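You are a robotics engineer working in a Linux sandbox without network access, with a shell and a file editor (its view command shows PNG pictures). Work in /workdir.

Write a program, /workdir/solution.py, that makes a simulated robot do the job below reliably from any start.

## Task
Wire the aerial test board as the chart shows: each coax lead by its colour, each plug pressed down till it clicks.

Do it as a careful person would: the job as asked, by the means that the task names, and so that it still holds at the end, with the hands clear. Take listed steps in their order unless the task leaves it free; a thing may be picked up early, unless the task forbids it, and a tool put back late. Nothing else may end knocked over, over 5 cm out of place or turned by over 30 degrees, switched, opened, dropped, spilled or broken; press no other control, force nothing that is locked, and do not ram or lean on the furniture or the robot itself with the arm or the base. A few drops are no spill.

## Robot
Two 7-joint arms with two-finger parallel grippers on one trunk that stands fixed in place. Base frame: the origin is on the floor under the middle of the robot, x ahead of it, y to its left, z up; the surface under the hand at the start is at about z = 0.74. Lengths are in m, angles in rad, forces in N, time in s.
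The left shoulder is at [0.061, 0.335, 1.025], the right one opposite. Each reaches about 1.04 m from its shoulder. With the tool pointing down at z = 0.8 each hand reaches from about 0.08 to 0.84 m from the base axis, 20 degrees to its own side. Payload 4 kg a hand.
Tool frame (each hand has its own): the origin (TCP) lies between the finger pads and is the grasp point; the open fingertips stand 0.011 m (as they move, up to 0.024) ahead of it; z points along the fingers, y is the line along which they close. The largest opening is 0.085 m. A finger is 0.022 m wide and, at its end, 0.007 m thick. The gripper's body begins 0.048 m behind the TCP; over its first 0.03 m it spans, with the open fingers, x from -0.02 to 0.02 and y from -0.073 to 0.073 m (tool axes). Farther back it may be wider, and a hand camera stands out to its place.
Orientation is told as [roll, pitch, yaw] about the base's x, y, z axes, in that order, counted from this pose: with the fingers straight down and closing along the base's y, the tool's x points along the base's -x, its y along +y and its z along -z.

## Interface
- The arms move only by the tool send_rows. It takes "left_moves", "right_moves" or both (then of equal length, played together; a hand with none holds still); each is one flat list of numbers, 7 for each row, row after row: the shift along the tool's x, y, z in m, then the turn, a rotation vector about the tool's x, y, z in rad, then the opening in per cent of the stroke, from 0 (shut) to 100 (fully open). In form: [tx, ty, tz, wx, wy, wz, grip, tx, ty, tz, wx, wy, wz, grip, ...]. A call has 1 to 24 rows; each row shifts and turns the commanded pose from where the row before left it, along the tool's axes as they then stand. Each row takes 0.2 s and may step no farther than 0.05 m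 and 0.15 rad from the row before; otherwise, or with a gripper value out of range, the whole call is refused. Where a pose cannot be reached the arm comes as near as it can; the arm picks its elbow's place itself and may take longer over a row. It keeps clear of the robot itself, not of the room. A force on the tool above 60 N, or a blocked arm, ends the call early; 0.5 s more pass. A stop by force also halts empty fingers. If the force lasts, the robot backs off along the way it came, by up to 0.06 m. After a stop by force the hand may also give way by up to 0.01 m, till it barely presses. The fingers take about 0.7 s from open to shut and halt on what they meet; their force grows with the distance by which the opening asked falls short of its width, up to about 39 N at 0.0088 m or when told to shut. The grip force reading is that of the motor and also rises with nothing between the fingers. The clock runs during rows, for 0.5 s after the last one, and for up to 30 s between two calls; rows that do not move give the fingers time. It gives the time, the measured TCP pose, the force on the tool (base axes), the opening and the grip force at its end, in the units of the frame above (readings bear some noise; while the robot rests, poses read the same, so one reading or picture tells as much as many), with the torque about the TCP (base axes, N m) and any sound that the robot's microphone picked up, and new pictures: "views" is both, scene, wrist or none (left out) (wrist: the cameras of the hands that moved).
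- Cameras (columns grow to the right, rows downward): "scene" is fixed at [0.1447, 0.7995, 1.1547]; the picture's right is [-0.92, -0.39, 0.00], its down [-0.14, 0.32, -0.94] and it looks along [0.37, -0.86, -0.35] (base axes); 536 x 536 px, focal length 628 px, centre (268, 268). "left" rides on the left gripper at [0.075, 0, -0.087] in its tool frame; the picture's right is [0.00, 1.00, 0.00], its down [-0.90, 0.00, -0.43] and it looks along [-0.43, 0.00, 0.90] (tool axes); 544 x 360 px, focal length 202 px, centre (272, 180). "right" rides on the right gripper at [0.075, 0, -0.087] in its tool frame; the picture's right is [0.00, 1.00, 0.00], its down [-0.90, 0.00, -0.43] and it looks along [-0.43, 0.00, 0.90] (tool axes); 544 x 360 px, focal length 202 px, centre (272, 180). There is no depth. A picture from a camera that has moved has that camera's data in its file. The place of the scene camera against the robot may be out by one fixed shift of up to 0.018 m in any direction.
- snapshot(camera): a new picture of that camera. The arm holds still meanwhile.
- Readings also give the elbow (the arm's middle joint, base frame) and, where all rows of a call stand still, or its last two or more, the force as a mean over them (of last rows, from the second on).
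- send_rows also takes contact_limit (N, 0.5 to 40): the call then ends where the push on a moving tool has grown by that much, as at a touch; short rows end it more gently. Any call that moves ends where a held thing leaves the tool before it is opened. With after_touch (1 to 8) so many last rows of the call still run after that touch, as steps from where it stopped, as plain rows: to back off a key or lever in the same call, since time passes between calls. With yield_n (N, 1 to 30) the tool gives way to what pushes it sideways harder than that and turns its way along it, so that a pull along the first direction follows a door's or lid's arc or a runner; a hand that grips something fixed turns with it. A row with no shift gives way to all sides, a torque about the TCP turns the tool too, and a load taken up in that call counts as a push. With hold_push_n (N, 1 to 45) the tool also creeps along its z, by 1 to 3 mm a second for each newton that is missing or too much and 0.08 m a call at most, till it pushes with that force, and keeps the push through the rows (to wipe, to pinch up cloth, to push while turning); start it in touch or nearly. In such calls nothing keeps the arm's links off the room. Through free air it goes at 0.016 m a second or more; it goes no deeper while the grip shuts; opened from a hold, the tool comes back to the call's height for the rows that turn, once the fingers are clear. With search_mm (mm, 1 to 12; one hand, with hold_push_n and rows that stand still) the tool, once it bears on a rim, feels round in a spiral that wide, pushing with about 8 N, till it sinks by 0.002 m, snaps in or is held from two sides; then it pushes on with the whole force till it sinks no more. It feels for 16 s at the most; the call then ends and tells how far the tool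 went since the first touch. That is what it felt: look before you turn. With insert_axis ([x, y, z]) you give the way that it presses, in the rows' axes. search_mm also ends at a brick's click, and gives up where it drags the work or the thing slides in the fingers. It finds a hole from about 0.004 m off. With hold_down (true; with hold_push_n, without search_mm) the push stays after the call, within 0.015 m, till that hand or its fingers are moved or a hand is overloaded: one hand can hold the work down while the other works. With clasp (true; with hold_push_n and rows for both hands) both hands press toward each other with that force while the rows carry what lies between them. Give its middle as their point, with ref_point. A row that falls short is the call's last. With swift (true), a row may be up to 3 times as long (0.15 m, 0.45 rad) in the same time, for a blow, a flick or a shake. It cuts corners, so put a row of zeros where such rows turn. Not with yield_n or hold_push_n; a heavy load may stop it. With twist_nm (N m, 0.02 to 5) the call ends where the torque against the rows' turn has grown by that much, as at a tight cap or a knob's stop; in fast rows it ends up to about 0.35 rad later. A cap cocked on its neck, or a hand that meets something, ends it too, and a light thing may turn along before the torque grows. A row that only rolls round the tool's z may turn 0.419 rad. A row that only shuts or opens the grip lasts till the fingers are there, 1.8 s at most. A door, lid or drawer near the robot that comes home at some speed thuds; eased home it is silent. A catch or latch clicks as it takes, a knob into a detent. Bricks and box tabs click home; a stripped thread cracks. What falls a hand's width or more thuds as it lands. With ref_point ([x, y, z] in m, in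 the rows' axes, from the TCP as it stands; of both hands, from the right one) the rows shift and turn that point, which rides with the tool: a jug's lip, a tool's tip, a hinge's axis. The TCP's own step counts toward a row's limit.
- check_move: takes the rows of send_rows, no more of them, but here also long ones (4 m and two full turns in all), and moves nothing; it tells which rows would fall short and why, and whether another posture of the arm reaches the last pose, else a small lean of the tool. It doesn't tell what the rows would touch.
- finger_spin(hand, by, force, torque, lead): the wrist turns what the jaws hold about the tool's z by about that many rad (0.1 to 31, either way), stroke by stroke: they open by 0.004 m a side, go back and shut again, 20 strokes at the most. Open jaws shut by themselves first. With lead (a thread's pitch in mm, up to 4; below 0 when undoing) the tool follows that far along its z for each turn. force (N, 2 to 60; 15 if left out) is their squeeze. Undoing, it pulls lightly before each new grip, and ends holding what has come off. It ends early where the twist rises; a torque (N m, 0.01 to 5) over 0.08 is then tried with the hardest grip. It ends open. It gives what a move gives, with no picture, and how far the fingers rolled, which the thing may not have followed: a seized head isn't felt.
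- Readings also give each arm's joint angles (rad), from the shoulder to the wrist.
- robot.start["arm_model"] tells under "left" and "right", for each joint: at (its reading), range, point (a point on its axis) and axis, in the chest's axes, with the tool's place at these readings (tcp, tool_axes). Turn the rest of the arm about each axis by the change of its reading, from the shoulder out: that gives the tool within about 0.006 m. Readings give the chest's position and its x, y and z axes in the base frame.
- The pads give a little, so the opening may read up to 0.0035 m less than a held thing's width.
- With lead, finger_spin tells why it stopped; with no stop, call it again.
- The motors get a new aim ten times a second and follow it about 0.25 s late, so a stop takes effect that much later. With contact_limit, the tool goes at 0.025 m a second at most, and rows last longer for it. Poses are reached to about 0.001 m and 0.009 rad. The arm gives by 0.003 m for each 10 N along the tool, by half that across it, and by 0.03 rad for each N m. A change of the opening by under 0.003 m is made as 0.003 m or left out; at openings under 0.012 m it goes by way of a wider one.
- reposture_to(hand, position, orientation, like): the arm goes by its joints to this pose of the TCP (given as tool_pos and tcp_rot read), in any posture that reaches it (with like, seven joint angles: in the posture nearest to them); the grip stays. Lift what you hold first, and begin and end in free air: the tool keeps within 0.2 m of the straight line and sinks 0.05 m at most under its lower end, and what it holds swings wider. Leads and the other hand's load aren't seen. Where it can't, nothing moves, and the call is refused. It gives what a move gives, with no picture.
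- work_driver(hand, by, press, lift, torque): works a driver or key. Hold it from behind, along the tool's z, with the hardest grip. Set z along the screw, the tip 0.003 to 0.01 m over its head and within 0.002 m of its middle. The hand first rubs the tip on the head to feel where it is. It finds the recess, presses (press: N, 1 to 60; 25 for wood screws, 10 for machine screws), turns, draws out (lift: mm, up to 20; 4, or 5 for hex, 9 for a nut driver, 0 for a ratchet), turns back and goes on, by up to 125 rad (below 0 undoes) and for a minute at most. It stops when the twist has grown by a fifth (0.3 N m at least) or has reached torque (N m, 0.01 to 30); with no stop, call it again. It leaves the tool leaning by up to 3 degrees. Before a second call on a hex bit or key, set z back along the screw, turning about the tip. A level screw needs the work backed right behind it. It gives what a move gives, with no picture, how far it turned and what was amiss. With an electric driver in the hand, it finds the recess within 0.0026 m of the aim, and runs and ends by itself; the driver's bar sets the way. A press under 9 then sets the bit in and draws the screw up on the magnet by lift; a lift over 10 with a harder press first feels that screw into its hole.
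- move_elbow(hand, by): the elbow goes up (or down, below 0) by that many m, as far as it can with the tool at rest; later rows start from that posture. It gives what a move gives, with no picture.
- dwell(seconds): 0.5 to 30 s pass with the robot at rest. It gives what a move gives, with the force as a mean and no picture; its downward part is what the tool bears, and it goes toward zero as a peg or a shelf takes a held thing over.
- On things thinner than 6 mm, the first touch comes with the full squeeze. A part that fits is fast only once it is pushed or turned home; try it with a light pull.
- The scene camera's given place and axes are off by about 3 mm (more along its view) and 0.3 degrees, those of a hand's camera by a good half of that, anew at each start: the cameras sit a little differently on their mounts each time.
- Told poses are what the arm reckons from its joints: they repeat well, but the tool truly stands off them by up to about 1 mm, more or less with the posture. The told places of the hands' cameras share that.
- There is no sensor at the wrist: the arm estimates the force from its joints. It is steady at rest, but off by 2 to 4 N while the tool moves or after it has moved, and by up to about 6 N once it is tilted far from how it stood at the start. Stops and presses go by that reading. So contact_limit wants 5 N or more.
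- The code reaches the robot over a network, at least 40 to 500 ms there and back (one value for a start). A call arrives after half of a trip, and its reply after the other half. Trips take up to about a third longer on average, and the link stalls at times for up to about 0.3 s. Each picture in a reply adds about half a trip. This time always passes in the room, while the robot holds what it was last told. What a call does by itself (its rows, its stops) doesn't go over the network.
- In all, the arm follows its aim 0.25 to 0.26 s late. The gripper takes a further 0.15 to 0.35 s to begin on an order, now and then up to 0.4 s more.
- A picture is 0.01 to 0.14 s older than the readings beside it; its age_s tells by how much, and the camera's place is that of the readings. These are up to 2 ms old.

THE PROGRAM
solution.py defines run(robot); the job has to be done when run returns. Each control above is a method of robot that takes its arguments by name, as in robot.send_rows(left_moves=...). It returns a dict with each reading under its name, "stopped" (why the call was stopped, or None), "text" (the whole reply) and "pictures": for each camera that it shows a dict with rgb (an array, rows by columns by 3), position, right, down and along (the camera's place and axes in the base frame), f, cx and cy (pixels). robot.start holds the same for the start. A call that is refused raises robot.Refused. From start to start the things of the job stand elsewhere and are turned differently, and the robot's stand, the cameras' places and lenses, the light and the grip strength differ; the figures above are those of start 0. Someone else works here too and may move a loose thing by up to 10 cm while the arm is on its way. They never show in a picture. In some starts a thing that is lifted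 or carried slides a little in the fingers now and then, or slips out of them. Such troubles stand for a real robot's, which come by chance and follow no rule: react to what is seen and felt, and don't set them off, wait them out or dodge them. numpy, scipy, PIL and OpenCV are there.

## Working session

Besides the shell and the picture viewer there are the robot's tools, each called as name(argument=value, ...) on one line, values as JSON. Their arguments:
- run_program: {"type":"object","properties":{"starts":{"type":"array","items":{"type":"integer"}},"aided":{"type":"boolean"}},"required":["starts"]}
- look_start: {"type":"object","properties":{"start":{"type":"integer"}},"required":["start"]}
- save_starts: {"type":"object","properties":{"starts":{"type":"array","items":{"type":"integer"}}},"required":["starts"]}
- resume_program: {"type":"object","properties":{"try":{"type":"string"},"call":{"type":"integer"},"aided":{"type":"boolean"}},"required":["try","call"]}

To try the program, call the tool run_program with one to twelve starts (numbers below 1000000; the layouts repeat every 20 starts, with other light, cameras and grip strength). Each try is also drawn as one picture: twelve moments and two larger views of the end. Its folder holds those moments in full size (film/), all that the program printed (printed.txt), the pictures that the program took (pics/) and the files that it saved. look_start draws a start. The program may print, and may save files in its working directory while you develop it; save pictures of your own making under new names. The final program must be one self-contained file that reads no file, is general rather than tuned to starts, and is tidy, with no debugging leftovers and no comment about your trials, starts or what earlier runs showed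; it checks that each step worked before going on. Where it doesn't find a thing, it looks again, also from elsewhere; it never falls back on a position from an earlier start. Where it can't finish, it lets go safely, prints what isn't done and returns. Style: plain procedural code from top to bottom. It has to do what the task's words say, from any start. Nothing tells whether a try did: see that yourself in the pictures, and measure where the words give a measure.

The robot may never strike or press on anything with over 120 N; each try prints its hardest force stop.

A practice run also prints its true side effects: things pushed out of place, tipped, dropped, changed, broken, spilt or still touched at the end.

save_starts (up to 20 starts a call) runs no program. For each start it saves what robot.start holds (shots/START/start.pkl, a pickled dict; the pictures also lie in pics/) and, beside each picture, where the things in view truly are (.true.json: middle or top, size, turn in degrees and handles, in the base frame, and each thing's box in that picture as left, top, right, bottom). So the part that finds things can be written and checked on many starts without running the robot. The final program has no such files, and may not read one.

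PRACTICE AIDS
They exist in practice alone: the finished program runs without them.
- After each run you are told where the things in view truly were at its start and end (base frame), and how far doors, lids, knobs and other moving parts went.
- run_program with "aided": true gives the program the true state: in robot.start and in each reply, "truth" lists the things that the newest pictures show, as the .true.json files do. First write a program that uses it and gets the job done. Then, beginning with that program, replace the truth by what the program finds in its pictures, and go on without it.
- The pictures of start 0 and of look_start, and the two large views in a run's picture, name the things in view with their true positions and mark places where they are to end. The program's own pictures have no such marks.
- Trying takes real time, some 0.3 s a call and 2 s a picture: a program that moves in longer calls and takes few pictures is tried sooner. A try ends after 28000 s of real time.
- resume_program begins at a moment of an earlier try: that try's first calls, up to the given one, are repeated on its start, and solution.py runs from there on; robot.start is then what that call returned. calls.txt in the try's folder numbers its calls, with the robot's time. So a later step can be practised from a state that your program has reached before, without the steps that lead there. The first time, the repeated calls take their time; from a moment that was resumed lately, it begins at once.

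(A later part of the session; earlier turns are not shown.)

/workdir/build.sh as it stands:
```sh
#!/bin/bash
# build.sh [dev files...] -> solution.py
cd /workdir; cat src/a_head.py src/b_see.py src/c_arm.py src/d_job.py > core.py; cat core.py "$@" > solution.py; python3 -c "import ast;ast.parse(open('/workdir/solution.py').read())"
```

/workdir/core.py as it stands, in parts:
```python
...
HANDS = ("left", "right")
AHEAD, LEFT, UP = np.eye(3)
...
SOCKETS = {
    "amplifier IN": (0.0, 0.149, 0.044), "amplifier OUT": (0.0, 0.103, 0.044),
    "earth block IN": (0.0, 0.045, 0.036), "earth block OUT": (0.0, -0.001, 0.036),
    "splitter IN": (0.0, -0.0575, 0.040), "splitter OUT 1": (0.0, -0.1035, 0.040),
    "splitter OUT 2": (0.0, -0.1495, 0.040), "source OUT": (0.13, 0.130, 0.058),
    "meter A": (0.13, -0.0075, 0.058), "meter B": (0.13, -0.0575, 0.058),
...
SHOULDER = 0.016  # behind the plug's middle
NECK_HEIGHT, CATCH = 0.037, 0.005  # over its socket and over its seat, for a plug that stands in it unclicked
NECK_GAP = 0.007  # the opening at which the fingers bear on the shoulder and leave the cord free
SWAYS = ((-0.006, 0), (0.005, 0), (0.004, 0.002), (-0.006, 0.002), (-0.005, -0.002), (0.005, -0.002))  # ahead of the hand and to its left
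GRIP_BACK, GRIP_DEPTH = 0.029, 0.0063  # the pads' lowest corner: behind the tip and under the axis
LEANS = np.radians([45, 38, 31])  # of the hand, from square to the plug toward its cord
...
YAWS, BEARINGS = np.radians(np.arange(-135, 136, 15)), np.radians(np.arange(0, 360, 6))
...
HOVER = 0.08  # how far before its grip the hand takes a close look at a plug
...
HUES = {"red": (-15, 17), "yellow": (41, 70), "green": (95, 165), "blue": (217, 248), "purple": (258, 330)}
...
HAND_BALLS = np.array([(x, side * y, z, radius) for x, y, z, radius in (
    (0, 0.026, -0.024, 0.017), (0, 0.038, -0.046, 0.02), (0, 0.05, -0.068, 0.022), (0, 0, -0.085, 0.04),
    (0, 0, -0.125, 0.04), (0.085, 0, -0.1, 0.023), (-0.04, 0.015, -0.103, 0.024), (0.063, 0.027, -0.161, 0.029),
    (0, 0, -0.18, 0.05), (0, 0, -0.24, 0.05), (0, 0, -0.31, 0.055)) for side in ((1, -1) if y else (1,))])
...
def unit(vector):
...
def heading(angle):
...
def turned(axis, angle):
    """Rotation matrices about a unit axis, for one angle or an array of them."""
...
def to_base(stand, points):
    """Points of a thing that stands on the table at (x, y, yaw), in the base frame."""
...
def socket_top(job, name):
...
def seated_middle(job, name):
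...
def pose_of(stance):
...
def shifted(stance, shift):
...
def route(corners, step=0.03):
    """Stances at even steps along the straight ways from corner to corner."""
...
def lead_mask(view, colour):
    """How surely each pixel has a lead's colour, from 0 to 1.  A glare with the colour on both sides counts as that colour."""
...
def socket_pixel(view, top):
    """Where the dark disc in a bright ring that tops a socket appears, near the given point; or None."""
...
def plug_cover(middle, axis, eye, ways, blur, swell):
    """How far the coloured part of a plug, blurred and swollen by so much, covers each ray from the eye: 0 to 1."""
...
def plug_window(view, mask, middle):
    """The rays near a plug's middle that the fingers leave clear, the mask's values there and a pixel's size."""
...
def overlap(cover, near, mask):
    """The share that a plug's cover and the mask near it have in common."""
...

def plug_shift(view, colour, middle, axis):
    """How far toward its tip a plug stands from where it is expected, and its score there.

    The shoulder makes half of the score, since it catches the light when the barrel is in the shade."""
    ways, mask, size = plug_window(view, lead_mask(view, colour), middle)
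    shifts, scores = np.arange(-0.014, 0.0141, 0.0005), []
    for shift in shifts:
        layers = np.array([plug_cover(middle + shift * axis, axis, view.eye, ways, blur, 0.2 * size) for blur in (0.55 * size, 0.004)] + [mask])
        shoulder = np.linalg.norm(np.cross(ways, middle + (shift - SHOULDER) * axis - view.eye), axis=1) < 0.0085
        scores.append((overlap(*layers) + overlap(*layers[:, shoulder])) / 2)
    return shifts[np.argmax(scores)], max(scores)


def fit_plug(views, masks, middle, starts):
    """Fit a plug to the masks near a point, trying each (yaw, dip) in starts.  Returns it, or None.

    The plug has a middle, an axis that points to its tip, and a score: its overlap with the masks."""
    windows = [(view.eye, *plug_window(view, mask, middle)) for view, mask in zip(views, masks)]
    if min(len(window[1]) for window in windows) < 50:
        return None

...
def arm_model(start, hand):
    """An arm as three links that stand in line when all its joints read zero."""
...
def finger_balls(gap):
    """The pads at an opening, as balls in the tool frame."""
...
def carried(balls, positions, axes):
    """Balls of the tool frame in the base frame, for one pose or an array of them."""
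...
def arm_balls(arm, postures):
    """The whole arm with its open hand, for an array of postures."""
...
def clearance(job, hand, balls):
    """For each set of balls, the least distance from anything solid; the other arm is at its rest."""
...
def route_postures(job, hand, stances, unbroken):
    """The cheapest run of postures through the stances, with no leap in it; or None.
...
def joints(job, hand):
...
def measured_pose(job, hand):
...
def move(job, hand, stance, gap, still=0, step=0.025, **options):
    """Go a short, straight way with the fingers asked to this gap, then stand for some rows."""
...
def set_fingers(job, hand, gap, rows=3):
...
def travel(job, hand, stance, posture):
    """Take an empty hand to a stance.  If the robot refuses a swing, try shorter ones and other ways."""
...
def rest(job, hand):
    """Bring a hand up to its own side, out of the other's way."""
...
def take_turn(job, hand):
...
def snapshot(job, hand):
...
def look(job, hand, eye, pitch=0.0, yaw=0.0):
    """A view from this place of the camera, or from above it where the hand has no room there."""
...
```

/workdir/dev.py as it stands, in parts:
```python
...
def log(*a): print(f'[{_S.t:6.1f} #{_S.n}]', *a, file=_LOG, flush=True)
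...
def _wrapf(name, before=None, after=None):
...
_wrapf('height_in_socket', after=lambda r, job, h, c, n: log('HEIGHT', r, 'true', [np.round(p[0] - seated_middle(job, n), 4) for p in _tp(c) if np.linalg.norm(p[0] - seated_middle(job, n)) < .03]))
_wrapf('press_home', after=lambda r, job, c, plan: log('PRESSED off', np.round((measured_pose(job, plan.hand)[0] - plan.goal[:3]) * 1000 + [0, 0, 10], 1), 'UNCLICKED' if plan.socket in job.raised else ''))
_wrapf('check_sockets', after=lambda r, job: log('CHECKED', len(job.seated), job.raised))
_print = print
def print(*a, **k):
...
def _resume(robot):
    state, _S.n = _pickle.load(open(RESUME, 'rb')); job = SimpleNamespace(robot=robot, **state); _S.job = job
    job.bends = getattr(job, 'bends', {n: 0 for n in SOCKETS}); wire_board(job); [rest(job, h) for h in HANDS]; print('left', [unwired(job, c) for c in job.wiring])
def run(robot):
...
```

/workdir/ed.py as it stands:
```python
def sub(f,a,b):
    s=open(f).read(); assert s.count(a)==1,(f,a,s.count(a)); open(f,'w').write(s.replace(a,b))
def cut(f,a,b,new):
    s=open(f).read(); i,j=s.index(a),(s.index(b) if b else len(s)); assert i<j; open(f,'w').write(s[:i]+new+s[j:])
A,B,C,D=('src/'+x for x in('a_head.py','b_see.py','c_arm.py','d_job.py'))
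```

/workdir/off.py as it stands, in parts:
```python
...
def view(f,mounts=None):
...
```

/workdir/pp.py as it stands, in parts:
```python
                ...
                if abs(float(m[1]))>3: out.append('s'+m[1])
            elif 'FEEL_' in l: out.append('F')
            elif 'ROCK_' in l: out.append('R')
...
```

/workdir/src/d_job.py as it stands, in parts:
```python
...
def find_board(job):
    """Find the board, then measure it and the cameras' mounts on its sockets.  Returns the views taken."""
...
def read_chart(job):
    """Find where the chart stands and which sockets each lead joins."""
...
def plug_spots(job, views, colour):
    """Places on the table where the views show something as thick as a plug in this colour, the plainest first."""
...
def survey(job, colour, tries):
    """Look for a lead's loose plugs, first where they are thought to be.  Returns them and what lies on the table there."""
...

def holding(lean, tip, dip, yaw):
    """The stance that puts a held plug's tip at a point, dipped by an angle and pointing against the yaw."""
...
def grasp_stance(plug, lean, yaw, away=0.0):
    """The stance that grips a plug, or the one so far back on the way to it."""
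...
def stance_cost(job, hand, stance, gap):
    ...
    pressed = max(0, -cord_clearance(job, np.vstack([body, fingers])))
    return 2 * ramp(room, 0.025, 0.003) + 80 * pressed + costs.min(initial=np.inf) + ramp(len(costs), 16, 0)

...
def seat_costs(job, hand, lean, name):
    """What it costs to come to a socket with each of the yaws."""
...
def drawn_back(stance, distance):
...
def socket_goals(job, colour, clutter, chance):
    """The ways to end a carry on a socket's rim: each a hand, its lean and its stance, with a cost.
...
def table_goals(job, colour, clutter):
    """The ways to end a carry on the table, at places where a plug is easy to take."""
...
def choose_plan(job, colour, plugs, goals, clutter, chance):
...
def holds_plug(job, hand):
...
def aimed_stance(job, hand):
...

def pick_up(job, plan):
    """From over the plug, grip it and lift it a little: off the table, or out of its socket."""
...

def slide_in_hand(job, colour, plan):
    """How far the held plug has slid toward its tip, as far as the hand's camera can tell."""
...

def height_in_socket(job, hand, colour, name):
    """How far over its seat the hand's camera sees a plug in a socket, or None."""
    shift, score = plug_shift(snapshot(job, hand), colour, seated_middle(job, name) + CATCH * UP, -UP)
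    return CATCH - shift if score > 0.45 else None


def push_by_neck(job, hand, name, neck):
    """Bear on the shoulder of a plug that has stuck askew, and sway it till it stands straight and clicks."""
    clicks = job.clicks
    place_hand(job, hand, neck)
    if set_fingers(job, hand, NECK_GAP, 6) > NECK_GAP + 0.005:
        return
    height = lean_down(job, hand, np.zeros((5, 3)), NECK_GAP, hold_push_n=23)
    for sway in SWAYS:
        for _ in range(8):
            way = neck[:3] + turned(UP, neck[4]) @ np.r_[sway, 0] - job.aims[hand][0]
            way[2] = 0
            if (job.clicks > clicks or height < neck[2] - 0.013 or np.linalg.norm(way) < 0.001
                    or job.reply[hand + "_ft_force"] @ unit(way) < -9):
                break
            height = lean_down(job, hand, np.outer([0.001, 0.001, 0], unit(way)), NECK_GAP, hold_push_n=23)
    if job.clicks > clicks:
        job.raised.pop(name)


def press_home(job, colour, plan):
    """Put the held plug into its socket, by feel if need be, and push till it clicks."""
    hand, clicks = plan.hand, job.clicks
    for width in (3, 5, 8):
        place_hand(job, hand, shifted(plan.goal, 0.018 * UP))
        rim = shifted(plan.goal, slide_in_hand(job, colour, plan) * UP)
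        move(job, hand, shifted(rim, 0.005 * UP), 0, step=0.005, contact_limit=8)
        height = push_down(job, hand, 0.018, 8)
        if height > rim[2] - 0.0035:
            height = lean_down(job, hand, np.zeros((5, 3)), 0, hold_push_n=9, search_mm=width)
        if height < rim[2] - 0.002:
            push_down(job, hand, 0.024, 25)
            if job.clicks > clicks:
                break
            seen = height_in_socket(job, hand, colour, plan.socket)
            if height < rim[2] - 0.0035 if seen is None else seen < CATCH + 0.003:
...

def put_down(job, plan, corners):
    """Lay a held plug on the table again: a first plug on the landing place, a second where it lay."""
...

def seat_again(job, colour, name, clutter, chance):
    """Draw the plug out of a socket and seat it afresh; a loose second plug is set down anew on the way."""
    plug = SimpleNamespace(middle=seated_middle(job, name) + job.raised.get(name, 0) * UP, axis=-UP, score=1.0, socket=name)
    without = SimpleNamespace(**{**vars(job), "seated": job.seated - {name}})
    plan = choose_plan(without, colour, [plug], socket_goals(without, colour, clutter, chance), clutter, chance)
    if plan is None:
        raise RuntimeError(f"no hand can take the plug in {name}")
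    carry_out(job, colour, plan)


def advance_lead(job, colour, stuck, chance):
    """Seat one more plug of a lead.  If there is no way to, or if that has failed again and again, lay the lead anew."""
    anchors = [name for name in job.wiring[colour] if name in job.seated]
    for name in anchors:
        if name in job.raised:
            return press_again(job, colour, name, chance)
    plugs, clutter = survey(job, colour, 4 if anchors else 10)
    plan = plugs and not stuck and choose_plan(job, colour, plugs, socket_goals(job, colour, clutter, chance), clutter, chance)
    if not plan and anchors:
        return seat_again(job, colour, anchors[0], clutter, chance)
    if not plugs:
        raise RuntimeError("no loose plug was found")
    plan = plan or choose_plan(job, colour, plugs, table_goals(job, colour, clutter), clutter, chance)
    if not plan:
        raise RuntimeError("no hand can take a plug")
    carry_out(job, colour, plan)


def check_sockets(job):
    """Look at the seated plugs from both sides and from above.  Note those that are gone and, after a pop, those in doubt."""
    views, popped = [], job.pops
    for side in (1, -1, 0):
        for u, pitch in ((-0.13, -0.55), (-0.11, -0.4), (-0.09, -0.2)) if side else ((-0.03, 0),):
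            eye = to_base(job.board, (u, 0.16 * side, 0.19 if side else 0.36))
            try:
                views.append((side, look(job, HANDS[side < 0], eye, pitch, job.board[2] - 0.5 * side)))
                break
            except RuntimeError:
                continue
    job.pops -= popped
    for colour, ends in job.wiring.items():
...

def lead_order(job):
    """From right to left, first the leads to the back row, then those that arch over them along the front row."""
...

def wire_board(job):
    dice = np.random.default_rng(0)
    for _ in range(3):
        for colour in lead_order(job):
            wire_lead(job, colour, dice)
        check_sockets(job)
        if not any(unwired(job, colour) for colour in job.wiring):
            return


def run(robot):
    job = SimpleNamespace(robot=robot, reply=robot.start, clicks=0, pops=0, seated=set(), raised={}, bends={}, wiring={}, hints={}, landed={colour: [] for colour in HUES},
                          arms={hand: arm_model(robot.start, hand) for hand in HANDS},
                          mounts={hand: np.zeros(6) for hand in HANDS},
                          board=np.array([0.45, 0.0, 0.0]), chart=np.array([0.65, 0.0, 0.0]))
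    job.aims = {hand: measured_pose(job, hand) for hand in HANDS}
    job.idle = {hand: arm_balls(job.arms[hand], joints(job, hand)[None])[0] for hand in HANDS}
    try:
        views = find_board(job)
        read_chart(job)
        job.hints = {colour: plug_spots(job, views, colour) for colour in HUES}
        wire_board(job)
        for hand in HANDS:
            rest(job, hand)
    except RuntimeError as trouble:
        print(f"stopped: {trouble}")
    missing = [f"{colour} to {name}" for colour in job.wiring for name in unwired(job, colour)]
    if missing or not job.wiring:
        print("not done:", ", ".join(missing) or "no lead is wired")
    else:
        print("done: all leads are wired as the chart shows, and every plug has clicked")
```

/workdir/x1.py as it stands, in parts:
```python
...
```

```bash
cd /workdir && python3 - <<'E'
from ed import *
cut(A,"NECK_GAP = 0.007","GRIP_BACK,","SWAYS = ((-0.004, 0), (0.005, 0), (0.004, 0.002), (-0.005, 0.002), (-0.004, -0.002), (0.005, -0.002))  # ahead and aside\n")
sub(D,"+ 80 * pressed +","+ 200 * pressed +")
cut(D,"def pick_up(job, plan):","def slide_in_hand",'''def make_room(job, plan, grasp):
    """Straddle the cord behind a plug and open the fingers, to push aside what lies against it."""
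    behind = shifted(grasp, 0.029 * heading(plan.side))
    if clearance(job, plan.hand, carried(np.vstack([HAND_BALLS, finger_balls(0.06)]), *pose_of(behind))) > 0:
        move(job, plan.hand, shifted(grasp, 0.03 * UP), plan.gap)
        move(job, plan.hand, shifted(behind, 0.02 * UP), 0.014, still=3)
        move(job, plan.hand, behind, 0.014, contact_limit=8)
        set_fingers(job, plan.hand, 0.06, 5)
        move(job, plan.hand, shifted(behind, 0.03 * UP), 0.06)


def pick_up(job, plan):
    """From over the plug, grip it and lift it a little: off the table, or out of its socket."""
    hand, grasp, source = plan.hand, grasp_stance(plan.plug, plan.lean, plan.side), plan.plug.socket
    move(job, hand, grasp_stance(plan.plug, plan.lean, plan.side, HOVER - 0.01), plan.gap, still=2)
    move(job, hand, grasp_stance(plan.plug, plan.lean, plan.side, 0.02), plan.gap)
    if not move(job, hand, grasp, plan.gap, contact_limit=10):
        if source is None:
            make_room(job, plan, grasp)
        raise RuntimeError("something was in the fingers' way")
    set_fingers(job, hand, 0, 6)
    if not holds_plug(job, hand):
        raise RuntimeError("the plug was not gripped cleanly")
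    pops = job.pops
    move(job, hand, shifted(grasp, 0.04 * UP), 0, step=0.008)
    if source and (job.pops > pops or holds_plug(job, hand)):
        job.seated.discard(source)
        job.home.discard(source)
    if not holds_plug(job, hand):
        raise RuntimeError("the plug slipped out of the fingers")


''')
cut(D,"def height_in_socket","def put_down",'''def height_in_socket(job, hand, colour, name):
    """How far over its seat the hand's camera sees a plug in a socket, or None."""
    shift, score = plug_shift(snapshot(job, hand), colour, seated_middle(job, name) + CATCH * UP, -UP)
    return CATCH - shift if score > 0.45 else None


def push_by_neck(job, hand, name, neck, ahead):
    """Bear on the shoulder of a plug that has stuck askew, leaning so far ahead, and sway it till it stands straight and clicks."""
    clicks = job.clicks
    place_hand(job, hand, shifted(neck, ahead * heading(neck[4])))
    if set_fingers(job, hand, 0, 6) < 0.012:
        height = lean_down(job, hand, np.zeros((5, 3)), 0, hold_push_n=23)
        for sway in np.copysign(1, ahead) * np.array(SWAYS):
            for _ in range(8):
                way = neck[:3] + turned(UP, neck[4]) @ np.r_[sway, 0] - job.aims[hand][0]
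                way[2] = 0
                if (job.clicks > clicks or height < neck[2] - 0.013 or np.linalg.norm(way) < 0.001
                        or job.reply[hand + "_ft_force"] @ unit(way) < -9):
                    break
                height = lean_down(job, hand, np.outer([0.001, 0.001, 0], unit(way)), 0, hold_push_n=23)
        lean_down(job, hand, np.zeros((2, 3)), 0.012, hold_push_n=6)
    if job.clicks > clicks:
        job.home.add(name)


def press_home(job, colour, plan):
    """Put the held plug into its socket, by feel if need be, and push till it clicks."""
    hand, clicks = plan.hand, job.clicks
    for width in (3, 5, 8):
        place_hand(job, hand, shifted(plan.goal, 0.018 * UP))
        rim = shifted(plan.goal, slide_in_hand(job, colour, plan) * UP)
        move(job, hand, shifted(rim, 0.005 * UP), 0, step=0.005, contact_limit=8)
        height = push_down(job, hand, 0.018, 8)
        if height > rim[2] - 0.0035:
            height = lean_down(job, hand, np.zeros((5, 3)), 0, hold_push_n=9, search_mm=width)
        if height < rim[2] - 0.002 and np.linalg.norm((job.aims[hand][0] - rim[:3])[:2]) < 0.007:
            push_down(job, hand, 0.024, 25)
            if job.clicks == clicks:
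                seen = height_in_socket(job, hand, colour, plan.socket)
                if height < rim[2] - 0.0035 if seen is None else seen < CATCH + 0.003:
                    break
        if job.clicks > clicks:
            break
        move(job, hand, shifted(aimed_stance(job, hand), 0.02 * UP), 0, step=0.008)
    else:
        raise RuntimeError("the plug did not find its socket")
    job.seated.add(plan.socket)
    job.bends[plan.socket] = plan.goal[4] + plan.bend
    if job.clicks > clicks:
        job.home.add(plan.socket)
    else:
        ahead = np.clip((job.aims[hand][0] - plan.goal[:3]) @ heading(plan.goal[4]) + 0.0015, -0.004, 0.005)
        set_fingers(job, hand, 0.023, 5)
        push_by_neck(job, hand, plan.socket, at_neck(job, plan.socket, plan.lean, plan.goal[4]), ahead)


def press_again(job, colour, name, chance):
    """Look closely at a plug that stands in its socket unclicked, and push it down."""
    costs = [(cost + chance(), hand, lean, yaw) for hand in HANDS for lean in LEANS for yaw, cost in
             zip(YAWS, seat_costs(without(job, name), hand, lean, name))]
    for cost, hand, lean, yaw in sorted(costs)[:20]:
        neck = at_neck(job, name, lean, yaw)
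        postures = route_postures(job, hand, route([drawn_back(neck, HOVER), neck]), False)
        if np.isfinite(cost) and postures is not None:
            break
    else:
        raise RuntimeError(f"no hand reaches the plug in {name}")
    take_turn(job, hand)
    travel(job, hand, drawn_back(neck, HOVER), postures[0])
    try:
        move(job, hand, drawn_back(neck, HOVER - 0.01), 0.032, still=2)
        move(job, hand, neck, 0.032, contact_limit=8)
        seen = height_in_socket(job, hand, colour, name)
        if seen is None or seen > 2.5 * CATCH:
            job.seated.remove(name)
        else:
            push_by_neck(job, hand, name, neck, 0.001)
    finally:
        let_go(job, hand, 0.032)
    if name not in job.home:
        raise RuntimeError(f"the plug in {name} did not click")


''')
cut(D,"def seat_again","def lead_order",'''def seat_again(job, colour, name, clutter, chance):
    """Draw the plug out of a socket and seat it afresh; a loose second plug is set down anew on the way."""
    plug = SimpleNamespace(middle=seated_middle(job, name) + CATCH * (name not in job.home) * UP, axis=-UP, score=1.0, socket=name)
    plan = choose_plan(without(job, name), colour, [plug], socket_goals(without(job, name), colour, clutter, chance), clutter, chance)
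    if plan is None:
        raise RuntimeError(f"no hand can take the plug in {name}")
    carry_out(job, colour, plan)


def advance_lead(job, colour, stuck, chance):
    """Seat one more plug of a lead.  If there is no way to, or if that has failed again and again, lay the lead anew."""
    anchors = [name for name in job.wiring[colour] if name in job.seated]
    for name in set(anchors) - job.home:
        return seat_again(job, colour, name, {}, chance) if stuck else press_again(job, colour, name, chance)
    plugs, clutter = survey(job, colour, 4 if anchors else 10)
    plan = plugs and not stuck and choose_plan(job, colour, plugs, socket_goals(job, colour, clutter, chance), clutter, chance)
    if not plan and anchors:
        return seat_again(job, colour, anchors[0], clutter, chance)
    if not plugs:
        raise RuntimeError("no loose plug was found")
    plan = plan or choose_plan(job, colour, plugs, table_goals(job, colour, clutter), clutter, chance)
    if not plan:
        raise RuntimeError("no hand can take a plug")
    carry_out(job, colour, plan)


def apparent_heights(job):
    """How far over their seats the plugs are seen, from both sides and from above.  Plugs that are gone are left out."""
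    views, heights = [], {}
    for side in (1, -1, 0):
        for u, pitch in ((-0.13, -0.55), (-0.11, -0.4), (-0.09, -0.2)) if side else ((-0.03, 0),):
            eye = to_base(job.board, (u, 0.16 * side, 0.19 if side else 0.36))
            try:
                views.append((side, look(job, HANDS[side < 0], eye, pitch, job.board[2] - 0.5 * side)))
                break
            except RuntimeError:
                continue
    for colour, ends in job.wiring.items():
        for name in job.seated.intersection(ends):
            fits = [(side, *plug_shift(view, colour, seated_middle(job, name), -UP)) for side, view in views]
            if any(score > 0.45 for _, _, score in fits) or all(socket_pixel(view, socket_top(job, name)) is None for _, view in views):
                heights[name] = np.mean([-shift for side, shift, score in fits if side and score > 0.6] or CATCH / 2)
    return heights


def take_stock(job):
    """Each click is a plug gone home and each pop one come out.  After a pop, look which plug it was."""
    if len(job.home) > job.clicks - job.pops:
        heights = apparent_heights(job)
        job.seated, job.home = set(heights), job.home.intersection(heights)
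        while len(job.home) > max(0, job.clicks - job.pops):
            job.doubted.append(max(job.home, key=lambda name: heights[name] - CATCH * job.doubted.count(name)))
            job.home.remove(job.doubted[-1])
    if len(job.seated) == job.clicks - job.pops:
        job.home = set(job.seated)


def unwired(job, colour):
    return [name for name in job.wiring[colour] if name not in job.home]


def wire_lead(job, colour, dice):
    failures = 0
    for attempt in range(9):
        take_stock(job)
        if not unwired(job, colour):
            return
        try:
            advance_lead(job, colour, failures % 3 == 2, lambda: 0.7 * max(0, attempt - 1) * dice.random())
            failures = 0
        except RuntimeError as trouble:
            print(f"{colour} lead: {trouble}")
            failures += 1


''')
cut(D,"def wire_board",None,'''def wire_board(job):
    dice = np.random.default_rng(0)
    for _ in range(4):
        for colour in lead_order(job):
            wire_lead(job, colour, dice)
        clear_hands(job)
        take_stock(job)
        if len(job.home) == len(SOCKETS):
            return


def clear_hands(job):
    for hand in HANDS:
        try:
            rest(job, hand)
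        except RuntimeError as trouble:
            print(trouble)


def run(robot):
    job = SimpleNamespace(robot=robot, reply=robot.start, clicks=0, pops=0, seated=set(), home=set(), doubted=[],
                          wiring={}, hints={}, bends={}, landed={colour: [] for colour in HUES},
                          arms={hand: arm_model(robot.start, hand) for hand in HANDS},
                          mounts={hand: np.zeros(6) for hand in HANDS},
                          board=np.array([0.45, 0.0, 0.0]), chart=np.array([0.65, 0.0, 0.0]))
    job.aims = {hand: measured_pose(job, hand) for hand in HANDS}
    job.idle = {hand: arm_balls(job.arms[hand], joints(job, hand)[None])[0] for hand in HANDS}
    try:
        views = find_board(job)
        read_chart(job)
        job.hints = {colour: plug_spots(job, views, colour) for colour in HUES}
        wire_board(job)
    except RuntimeError as trouble:
        print(f"stopped: {trouble}")
    clear_hands(job)
    missing = [f"{colour} to {name}" for colour in job.wiring for name in unwired(job, colour)]
    if missing or not job.wiring:
        print("not done:", ", ".join(missing) or "no lead is wired")
    else:
        print("done: all leads are wired as the chart shows, and every plug has clicked")
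''')
sub(D,'''def holding(lean, tip, dip, yaw):''','''def without(job, name):
    """The job as it stands with this socket empty."""
    return SimpleNamespace(**{**vars(job), "seated": job.seated - {name}})


def holding(lean, tip, dip, yaw):''')
sub('dev.py',"'UNCLICKED' if plan.socket in job.raised else ''","'UNCLICKED' if plan.socket not in job.home else ''")
sub('dev.py',"_wrapf('check_sockets', after=lambda r, job: log('CHECKED', len(job.seated), job.raised))","_wrapf('apparent_heights', after=lambda r, job: log('CHECKED', len(r), {k: round(float(v) * 1000, 1) for k, v in r.items() if v > .0015}))\n_wrapf('make_room', before=lambda *a: log('MAKEROOM'))")
sub('dev.py',"job.bends = getattr(job, 'bends', {n: 0 for n in SOCKETS});","job.home = getattr(job, 'home', None) or job.seated - set(getattr(job, 'raised', ())); job.doubted = []; job.pops = job.clicks - len(job.home);")
sub('pp.py',"            elif 'FEEL_' in l","            elif 'MAKEROOM' in l: out.append('ROOM')\n            elif 'FEEL_' in l")
E
grep -n "raised" src/*.py; cat t_y.py | head -40; ls runs/026_start6/
```

```text
src/d_job.py:201:        raised = np.r_[plan.plug.middle[:2], TABLE + HANG_HEIGHT + 0.07, plan.tilt, plan.side]
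src/d_job.py:205:        return [lifted, raised, shifted(hanging, 0.07 * UP), shifted(hanging, -0.03 * UP), low, arrived]
from core import *
import core,pickle,re,sys
from ds import *
import ds
np.set_printoptions(precision=3,suppress=True,linewidth=170)
def views_of(run,calls):
    P=pics('runs/'+run);out=[]
    L=open(f'runs/{run}/log.txt').read()
    for c in calls:
        m=re.search(rf'#{c}\].*snap (\w+) pic (\d+)',L);out.append((m[1],P[int(m[2])-1]))
    return out
def state(run,n): return SimpleNamespace(**pickle.load(open(f'runs/{run}/state_{n}.pkl','rb'))[0])
if __name__=='__main__':
    job=state('023_start1',157)
    for calls in ((183,185),(187,189)):
        V=[view(f,job.mounts) for h,f in views_of('023_start1',calls)]
        for v in V:
            for p in ([0.354,0.335,0.749],[0.355,0.292,0.749]):
                c,r=np.rint(project(v,np.array(p))).astype(int);s=np.s_[r-4:r+5,c-4:c+5]
                print(c,r,[np.percentile(x[s],[10,50,90]).round(2) for x in (v.hue,v.saturation,v.brightness,bench_mask(job,v,'yellow'))])
        print([(p.middle,p.score) for p in find_plugs(job,V,'yellow')])
        cv2.imwrite('v/m%d.png'%calls[0],np.hstack([bench_mask(job,v,'yellow') for v in V])*255)
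calls.txt
film
film.png
log.txt
pics
printed.txt
solution.py
state_120.pkl
state_157.pkl
state_195.pkl
state_206.pkl
state_21.pkl
state_241.pkl
state_280.pkl
state_314.pkl
state_349.pkl
state_52.pkl
state_85.pkl
```

```bash
cd /workdir && python3 - <<'E'
from ed import *
cut(B,"def plug_shift","def fit_plug",'''def plug_shift(view, colour, middle, axis):
    """How far toward its tip a plug stands from where it is expected, give or take a little sideways, and its score there.

    The shoulder makes half of the score, since it catches the light when the barrel is in the shade."""
    ways, mask, size = plug_window(view, lead_mask(view, colour), middle)
    across = unit(np.cross(axis, middle - view.eye))

    def score(offset):
        place = middle + offset[0] * axis + offset[1] * across
        layers = np.array([plug_cover(place, axis, view.eye, ways, blur, 0.2 * size) for blur in (0.55 * size, 0.004)] + [mask])
        shoulder = np.linalg.norm(np.cross(ways, place - SHOULDER * axis - view.eye), axis=1) < 0.0085
        return (overlap(*layers) + overlap(*layers[:, shoulder])) / 2

    shift, aside = max(product(np.linspace(-0.014, 0.014, 15), np.linspace(-0.004, 0.004, 5)), key=score)
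    best = max(product(shift + np.linspace(-0.002, 0.002, 9), aside + np.linspace(-0.001, 0.001, 3)), key=score)
    return best[0], score(best)


''')
E
./build.sh; cat > t_sh.py <<'E'
from t_y import *
import glob,time
# re-evaluate plug_shift on logged calls with truth
rows=[]
for f in sorted(glob.glob('runs/02[36]*/log.txt')):
    run=f.split('/')[1];L=open(f).read().split('\n');S=sorted(glob.glob(f'runs/{run}/state_*.pkl'))
    if not S: continue
    job=SimpleNamespace(**pickle.load(open(S[0],'rb'))[0])
    for i,l in enumerate(L):
        m=re.search(r'#(\d+)\] HEIGHT (\S+) true \[array\(\[(.*?)\]',l)
        if m:
            s=re.search(r'shift (\w+) \[(.*?)\] \[(.*?)\]',L[i-1]);v=view(views_of(run,[m[1]])[0][1],job.mounts);t=time.time()
            r=plug_shift(v,s[1],np.array(s[2].split(),float),-UP)
            print(run,m[1],s[1],'old',m[2][:6],s[3],'new %.4f %.2f'%(CATCH-r[0],r[1]),'true',m[3],'%.2fs'%(time.time()-t))
E
python3 t_sh.py
```

```text
023_start0 392 green old 0.0024 0.0025 0.798  new 0.0025 0.81 true 0.0013, 0.0003, 0.004  0.11s
023_start0 428 green old 0.0029 0.002  0.8091 new 0.0030 0.81 true  0.0013, -0.0007,  0.005  0.10s
023_start1 252 yellow old 0.0029 0.002  0.8507 new 0.0030 0.87 true 0.0028, 0.0015, 0.004  0.11s
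023_start4 57 purple old 0.0029 0.002 0.468 new 0.0025 0.59 true -0.0011,  0.002 ,  0.004  0.11s
023_start8 156 blue old 0.0049 0.     0.8437 new 0.0050 0.86 true  0.0022, -0.0027,  0.005  0.10s
023_start8 195 blue old 0.0054 -0.0005  0.8629 new 0.0060 0.87 true  0.0012, -0.0017,  0.005  0.10s
023_start8 284 yellow old 0.0019 0.003  0.7589 new 0.0045 0.88 true 0.0022, 0.0017, 0.004  0.11s
023_start8 361 red old 0.0029 0.002  0.7976 new 0.0030 0.85 true 0.0023, 0.0002, 0.004  0.10s
026_start13 114 purple old 0.0054 -0.0005  0.8361 new 0.0055 0.84 true  0.0032, -0.002 ,  0.006  0.10s
026_start16 480 yellow old 0.0034 0.0015 0.8231 new 0.0035 0.82 true -0.0023,  0.0009,  0.004  0.09s
026_start6 186 yellow old 0.0034 0.0015 0.8006 new 0.0035 0.80 true 0.0042, 0.0023, 0.006  0.10s
026_start6 202 yellow old 0.0004 0.0045 0.7296 new 0.0035 0.89 true 0.0012, 0.0013, 0.005  0.09s
026_start8 89 purple old None 0.0005 0.2637 new 0.0045 0.28 true  0.0023, -0.0018,  0.004  0.09s
026_start8 139 blue old 0.0054 -0.0005  0.7388 new 0.0050 0.87 true  0.0033, -0.0018,  0.006  0.10s
```

```bash
cd /workdir && cat x1.py > x2.py && echo "RESUME='/workdir/runs/026_start13/state_345.pkl'" >> x2.py && ./build.sh dev.py x2.py && sed -n '343,348p' runs/026_start13/calls.txt | cut -c1-150
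```

```text
343 727.0 s send_rows
344 728.8 s send_rows
345 731.0 s send_rows
346 733.0 s reposture_to
347 733.2 s snapshot
348 735.5 s reposture_to
```

resume_program(try="026_start13", call=345, aided=true)

```text
start 13: the program ran to its end; ended at 1112 s after 180 calls; force stops 0; side effects: none; picture: runs/028_start13/film.png
truly, at the start (base frame, m): yellow coax lead middle [0.399, 0.247, 0.743]; yellow coax plug middle [0.304, 0.283, 0.747], turned -98.0 degrees; yellow coax plug middle [0.297, 0.24, 0.747], turned -98.0 degrees; green coax lead middle [0.371, 0.166, 0.744]; green coax plug middle [0.292, 0.152, 0.747], turned -97.0 degrees; green coax plug middle [0.287, 0.108, 0.747], turned -97.0 degrees; red coax lead middle [0.487, 0.288, 0.744]; red coax plug middle [0.385, 0.296, 0.747], turned -82.0 degrees; red coax plug middle [0.391, 0.252, 0.748], turned -81.0 degrees; blue coax lead middle [0.645, -0.402, 0.743]; blue coax plug middle [0.553, -0.352, 0.747], turned -104.0 degrees; blue coax plug middle [0.541, -0.423, 0.747], turned -91.0 degrees; purple coax lead middle [0.52, -0.343, 0.743]; purple coax plug middle [0.451, -0.268, 0.747], turned -125.0 degrees; purple coax plug middle [0.426, -0.304, 0.747], turned -125.0 degrees; wiring chart middle [0.773, -0.084, 0.873], turned -81.0 degrees
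truly, at the end (base frame, m): yellow coax lead middle [0.491, 0.025, 0.872]; yellow coax plug middle [0.421, 0.01, 0.79], turned -104.0 degrees; yellow coax plug middle [0.55, 0.095, 0.812], turned -84.0 degrees; green coax lead middle [0.401, 0.036, 0.871]; green coax plug middle [0.42, -0.036, 0.79], turned -35.0 degrees; green coax plug middle [0.42, 0.114, 0.798], turned -74.0 degrees; red coax lead middle [0.45, -0.013, 0.867]; red coax plug middle [0.42, -0.093, 0.794], turned -120.0 degrees; red coax plug middle [0.42, 0.068, 0.798], turned -76.0 degrees; blue coax lead middle [0.491, -0.106, 0.88]; blue coax plug middle [0.42, -0.139, 0.794], turned -134.0 degrees; blue coax plug middle [0.55, -0.042, 0.812], turned -146.0 degrees; purple coax lead middle [0.47, -0.11, 0.868]; purple coax plug middle [0.421, -0.185, 0.794], turned -93.0 degrees; purple coax plug middle [0.55, -0.093, 0.812], turned 97.0 degrees
red lead: something was in the fingers' way
left [[], [], [], [], []]
```

```bash
cd /workdir && python3 pp.py 028; ./build.sh dev.py x1.py
```

```text
## 028_start13
#345 red L ampOUT c9.9 45/-40>15 land84 nat+21 ROOM !something was in the fingers' wa
#366 red [r0.22 b+20 t+57 d-0] L ampOUT c4.7 45/-39>15 land84 nat+21 OK-1
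#397 red [r0.16 b-11 t+35 d15] L splIN c8.3 38/-61>-15+ OK-0
#432 gre L ampIN c5.1 31/-7>15 land84 nat+21 F F R OK26
#484 gre [r0.13 b-5 t+9 d34] L earOUT c4.0 38/-87>-0+ OK-0 !left [[], [], [], [], []]
```

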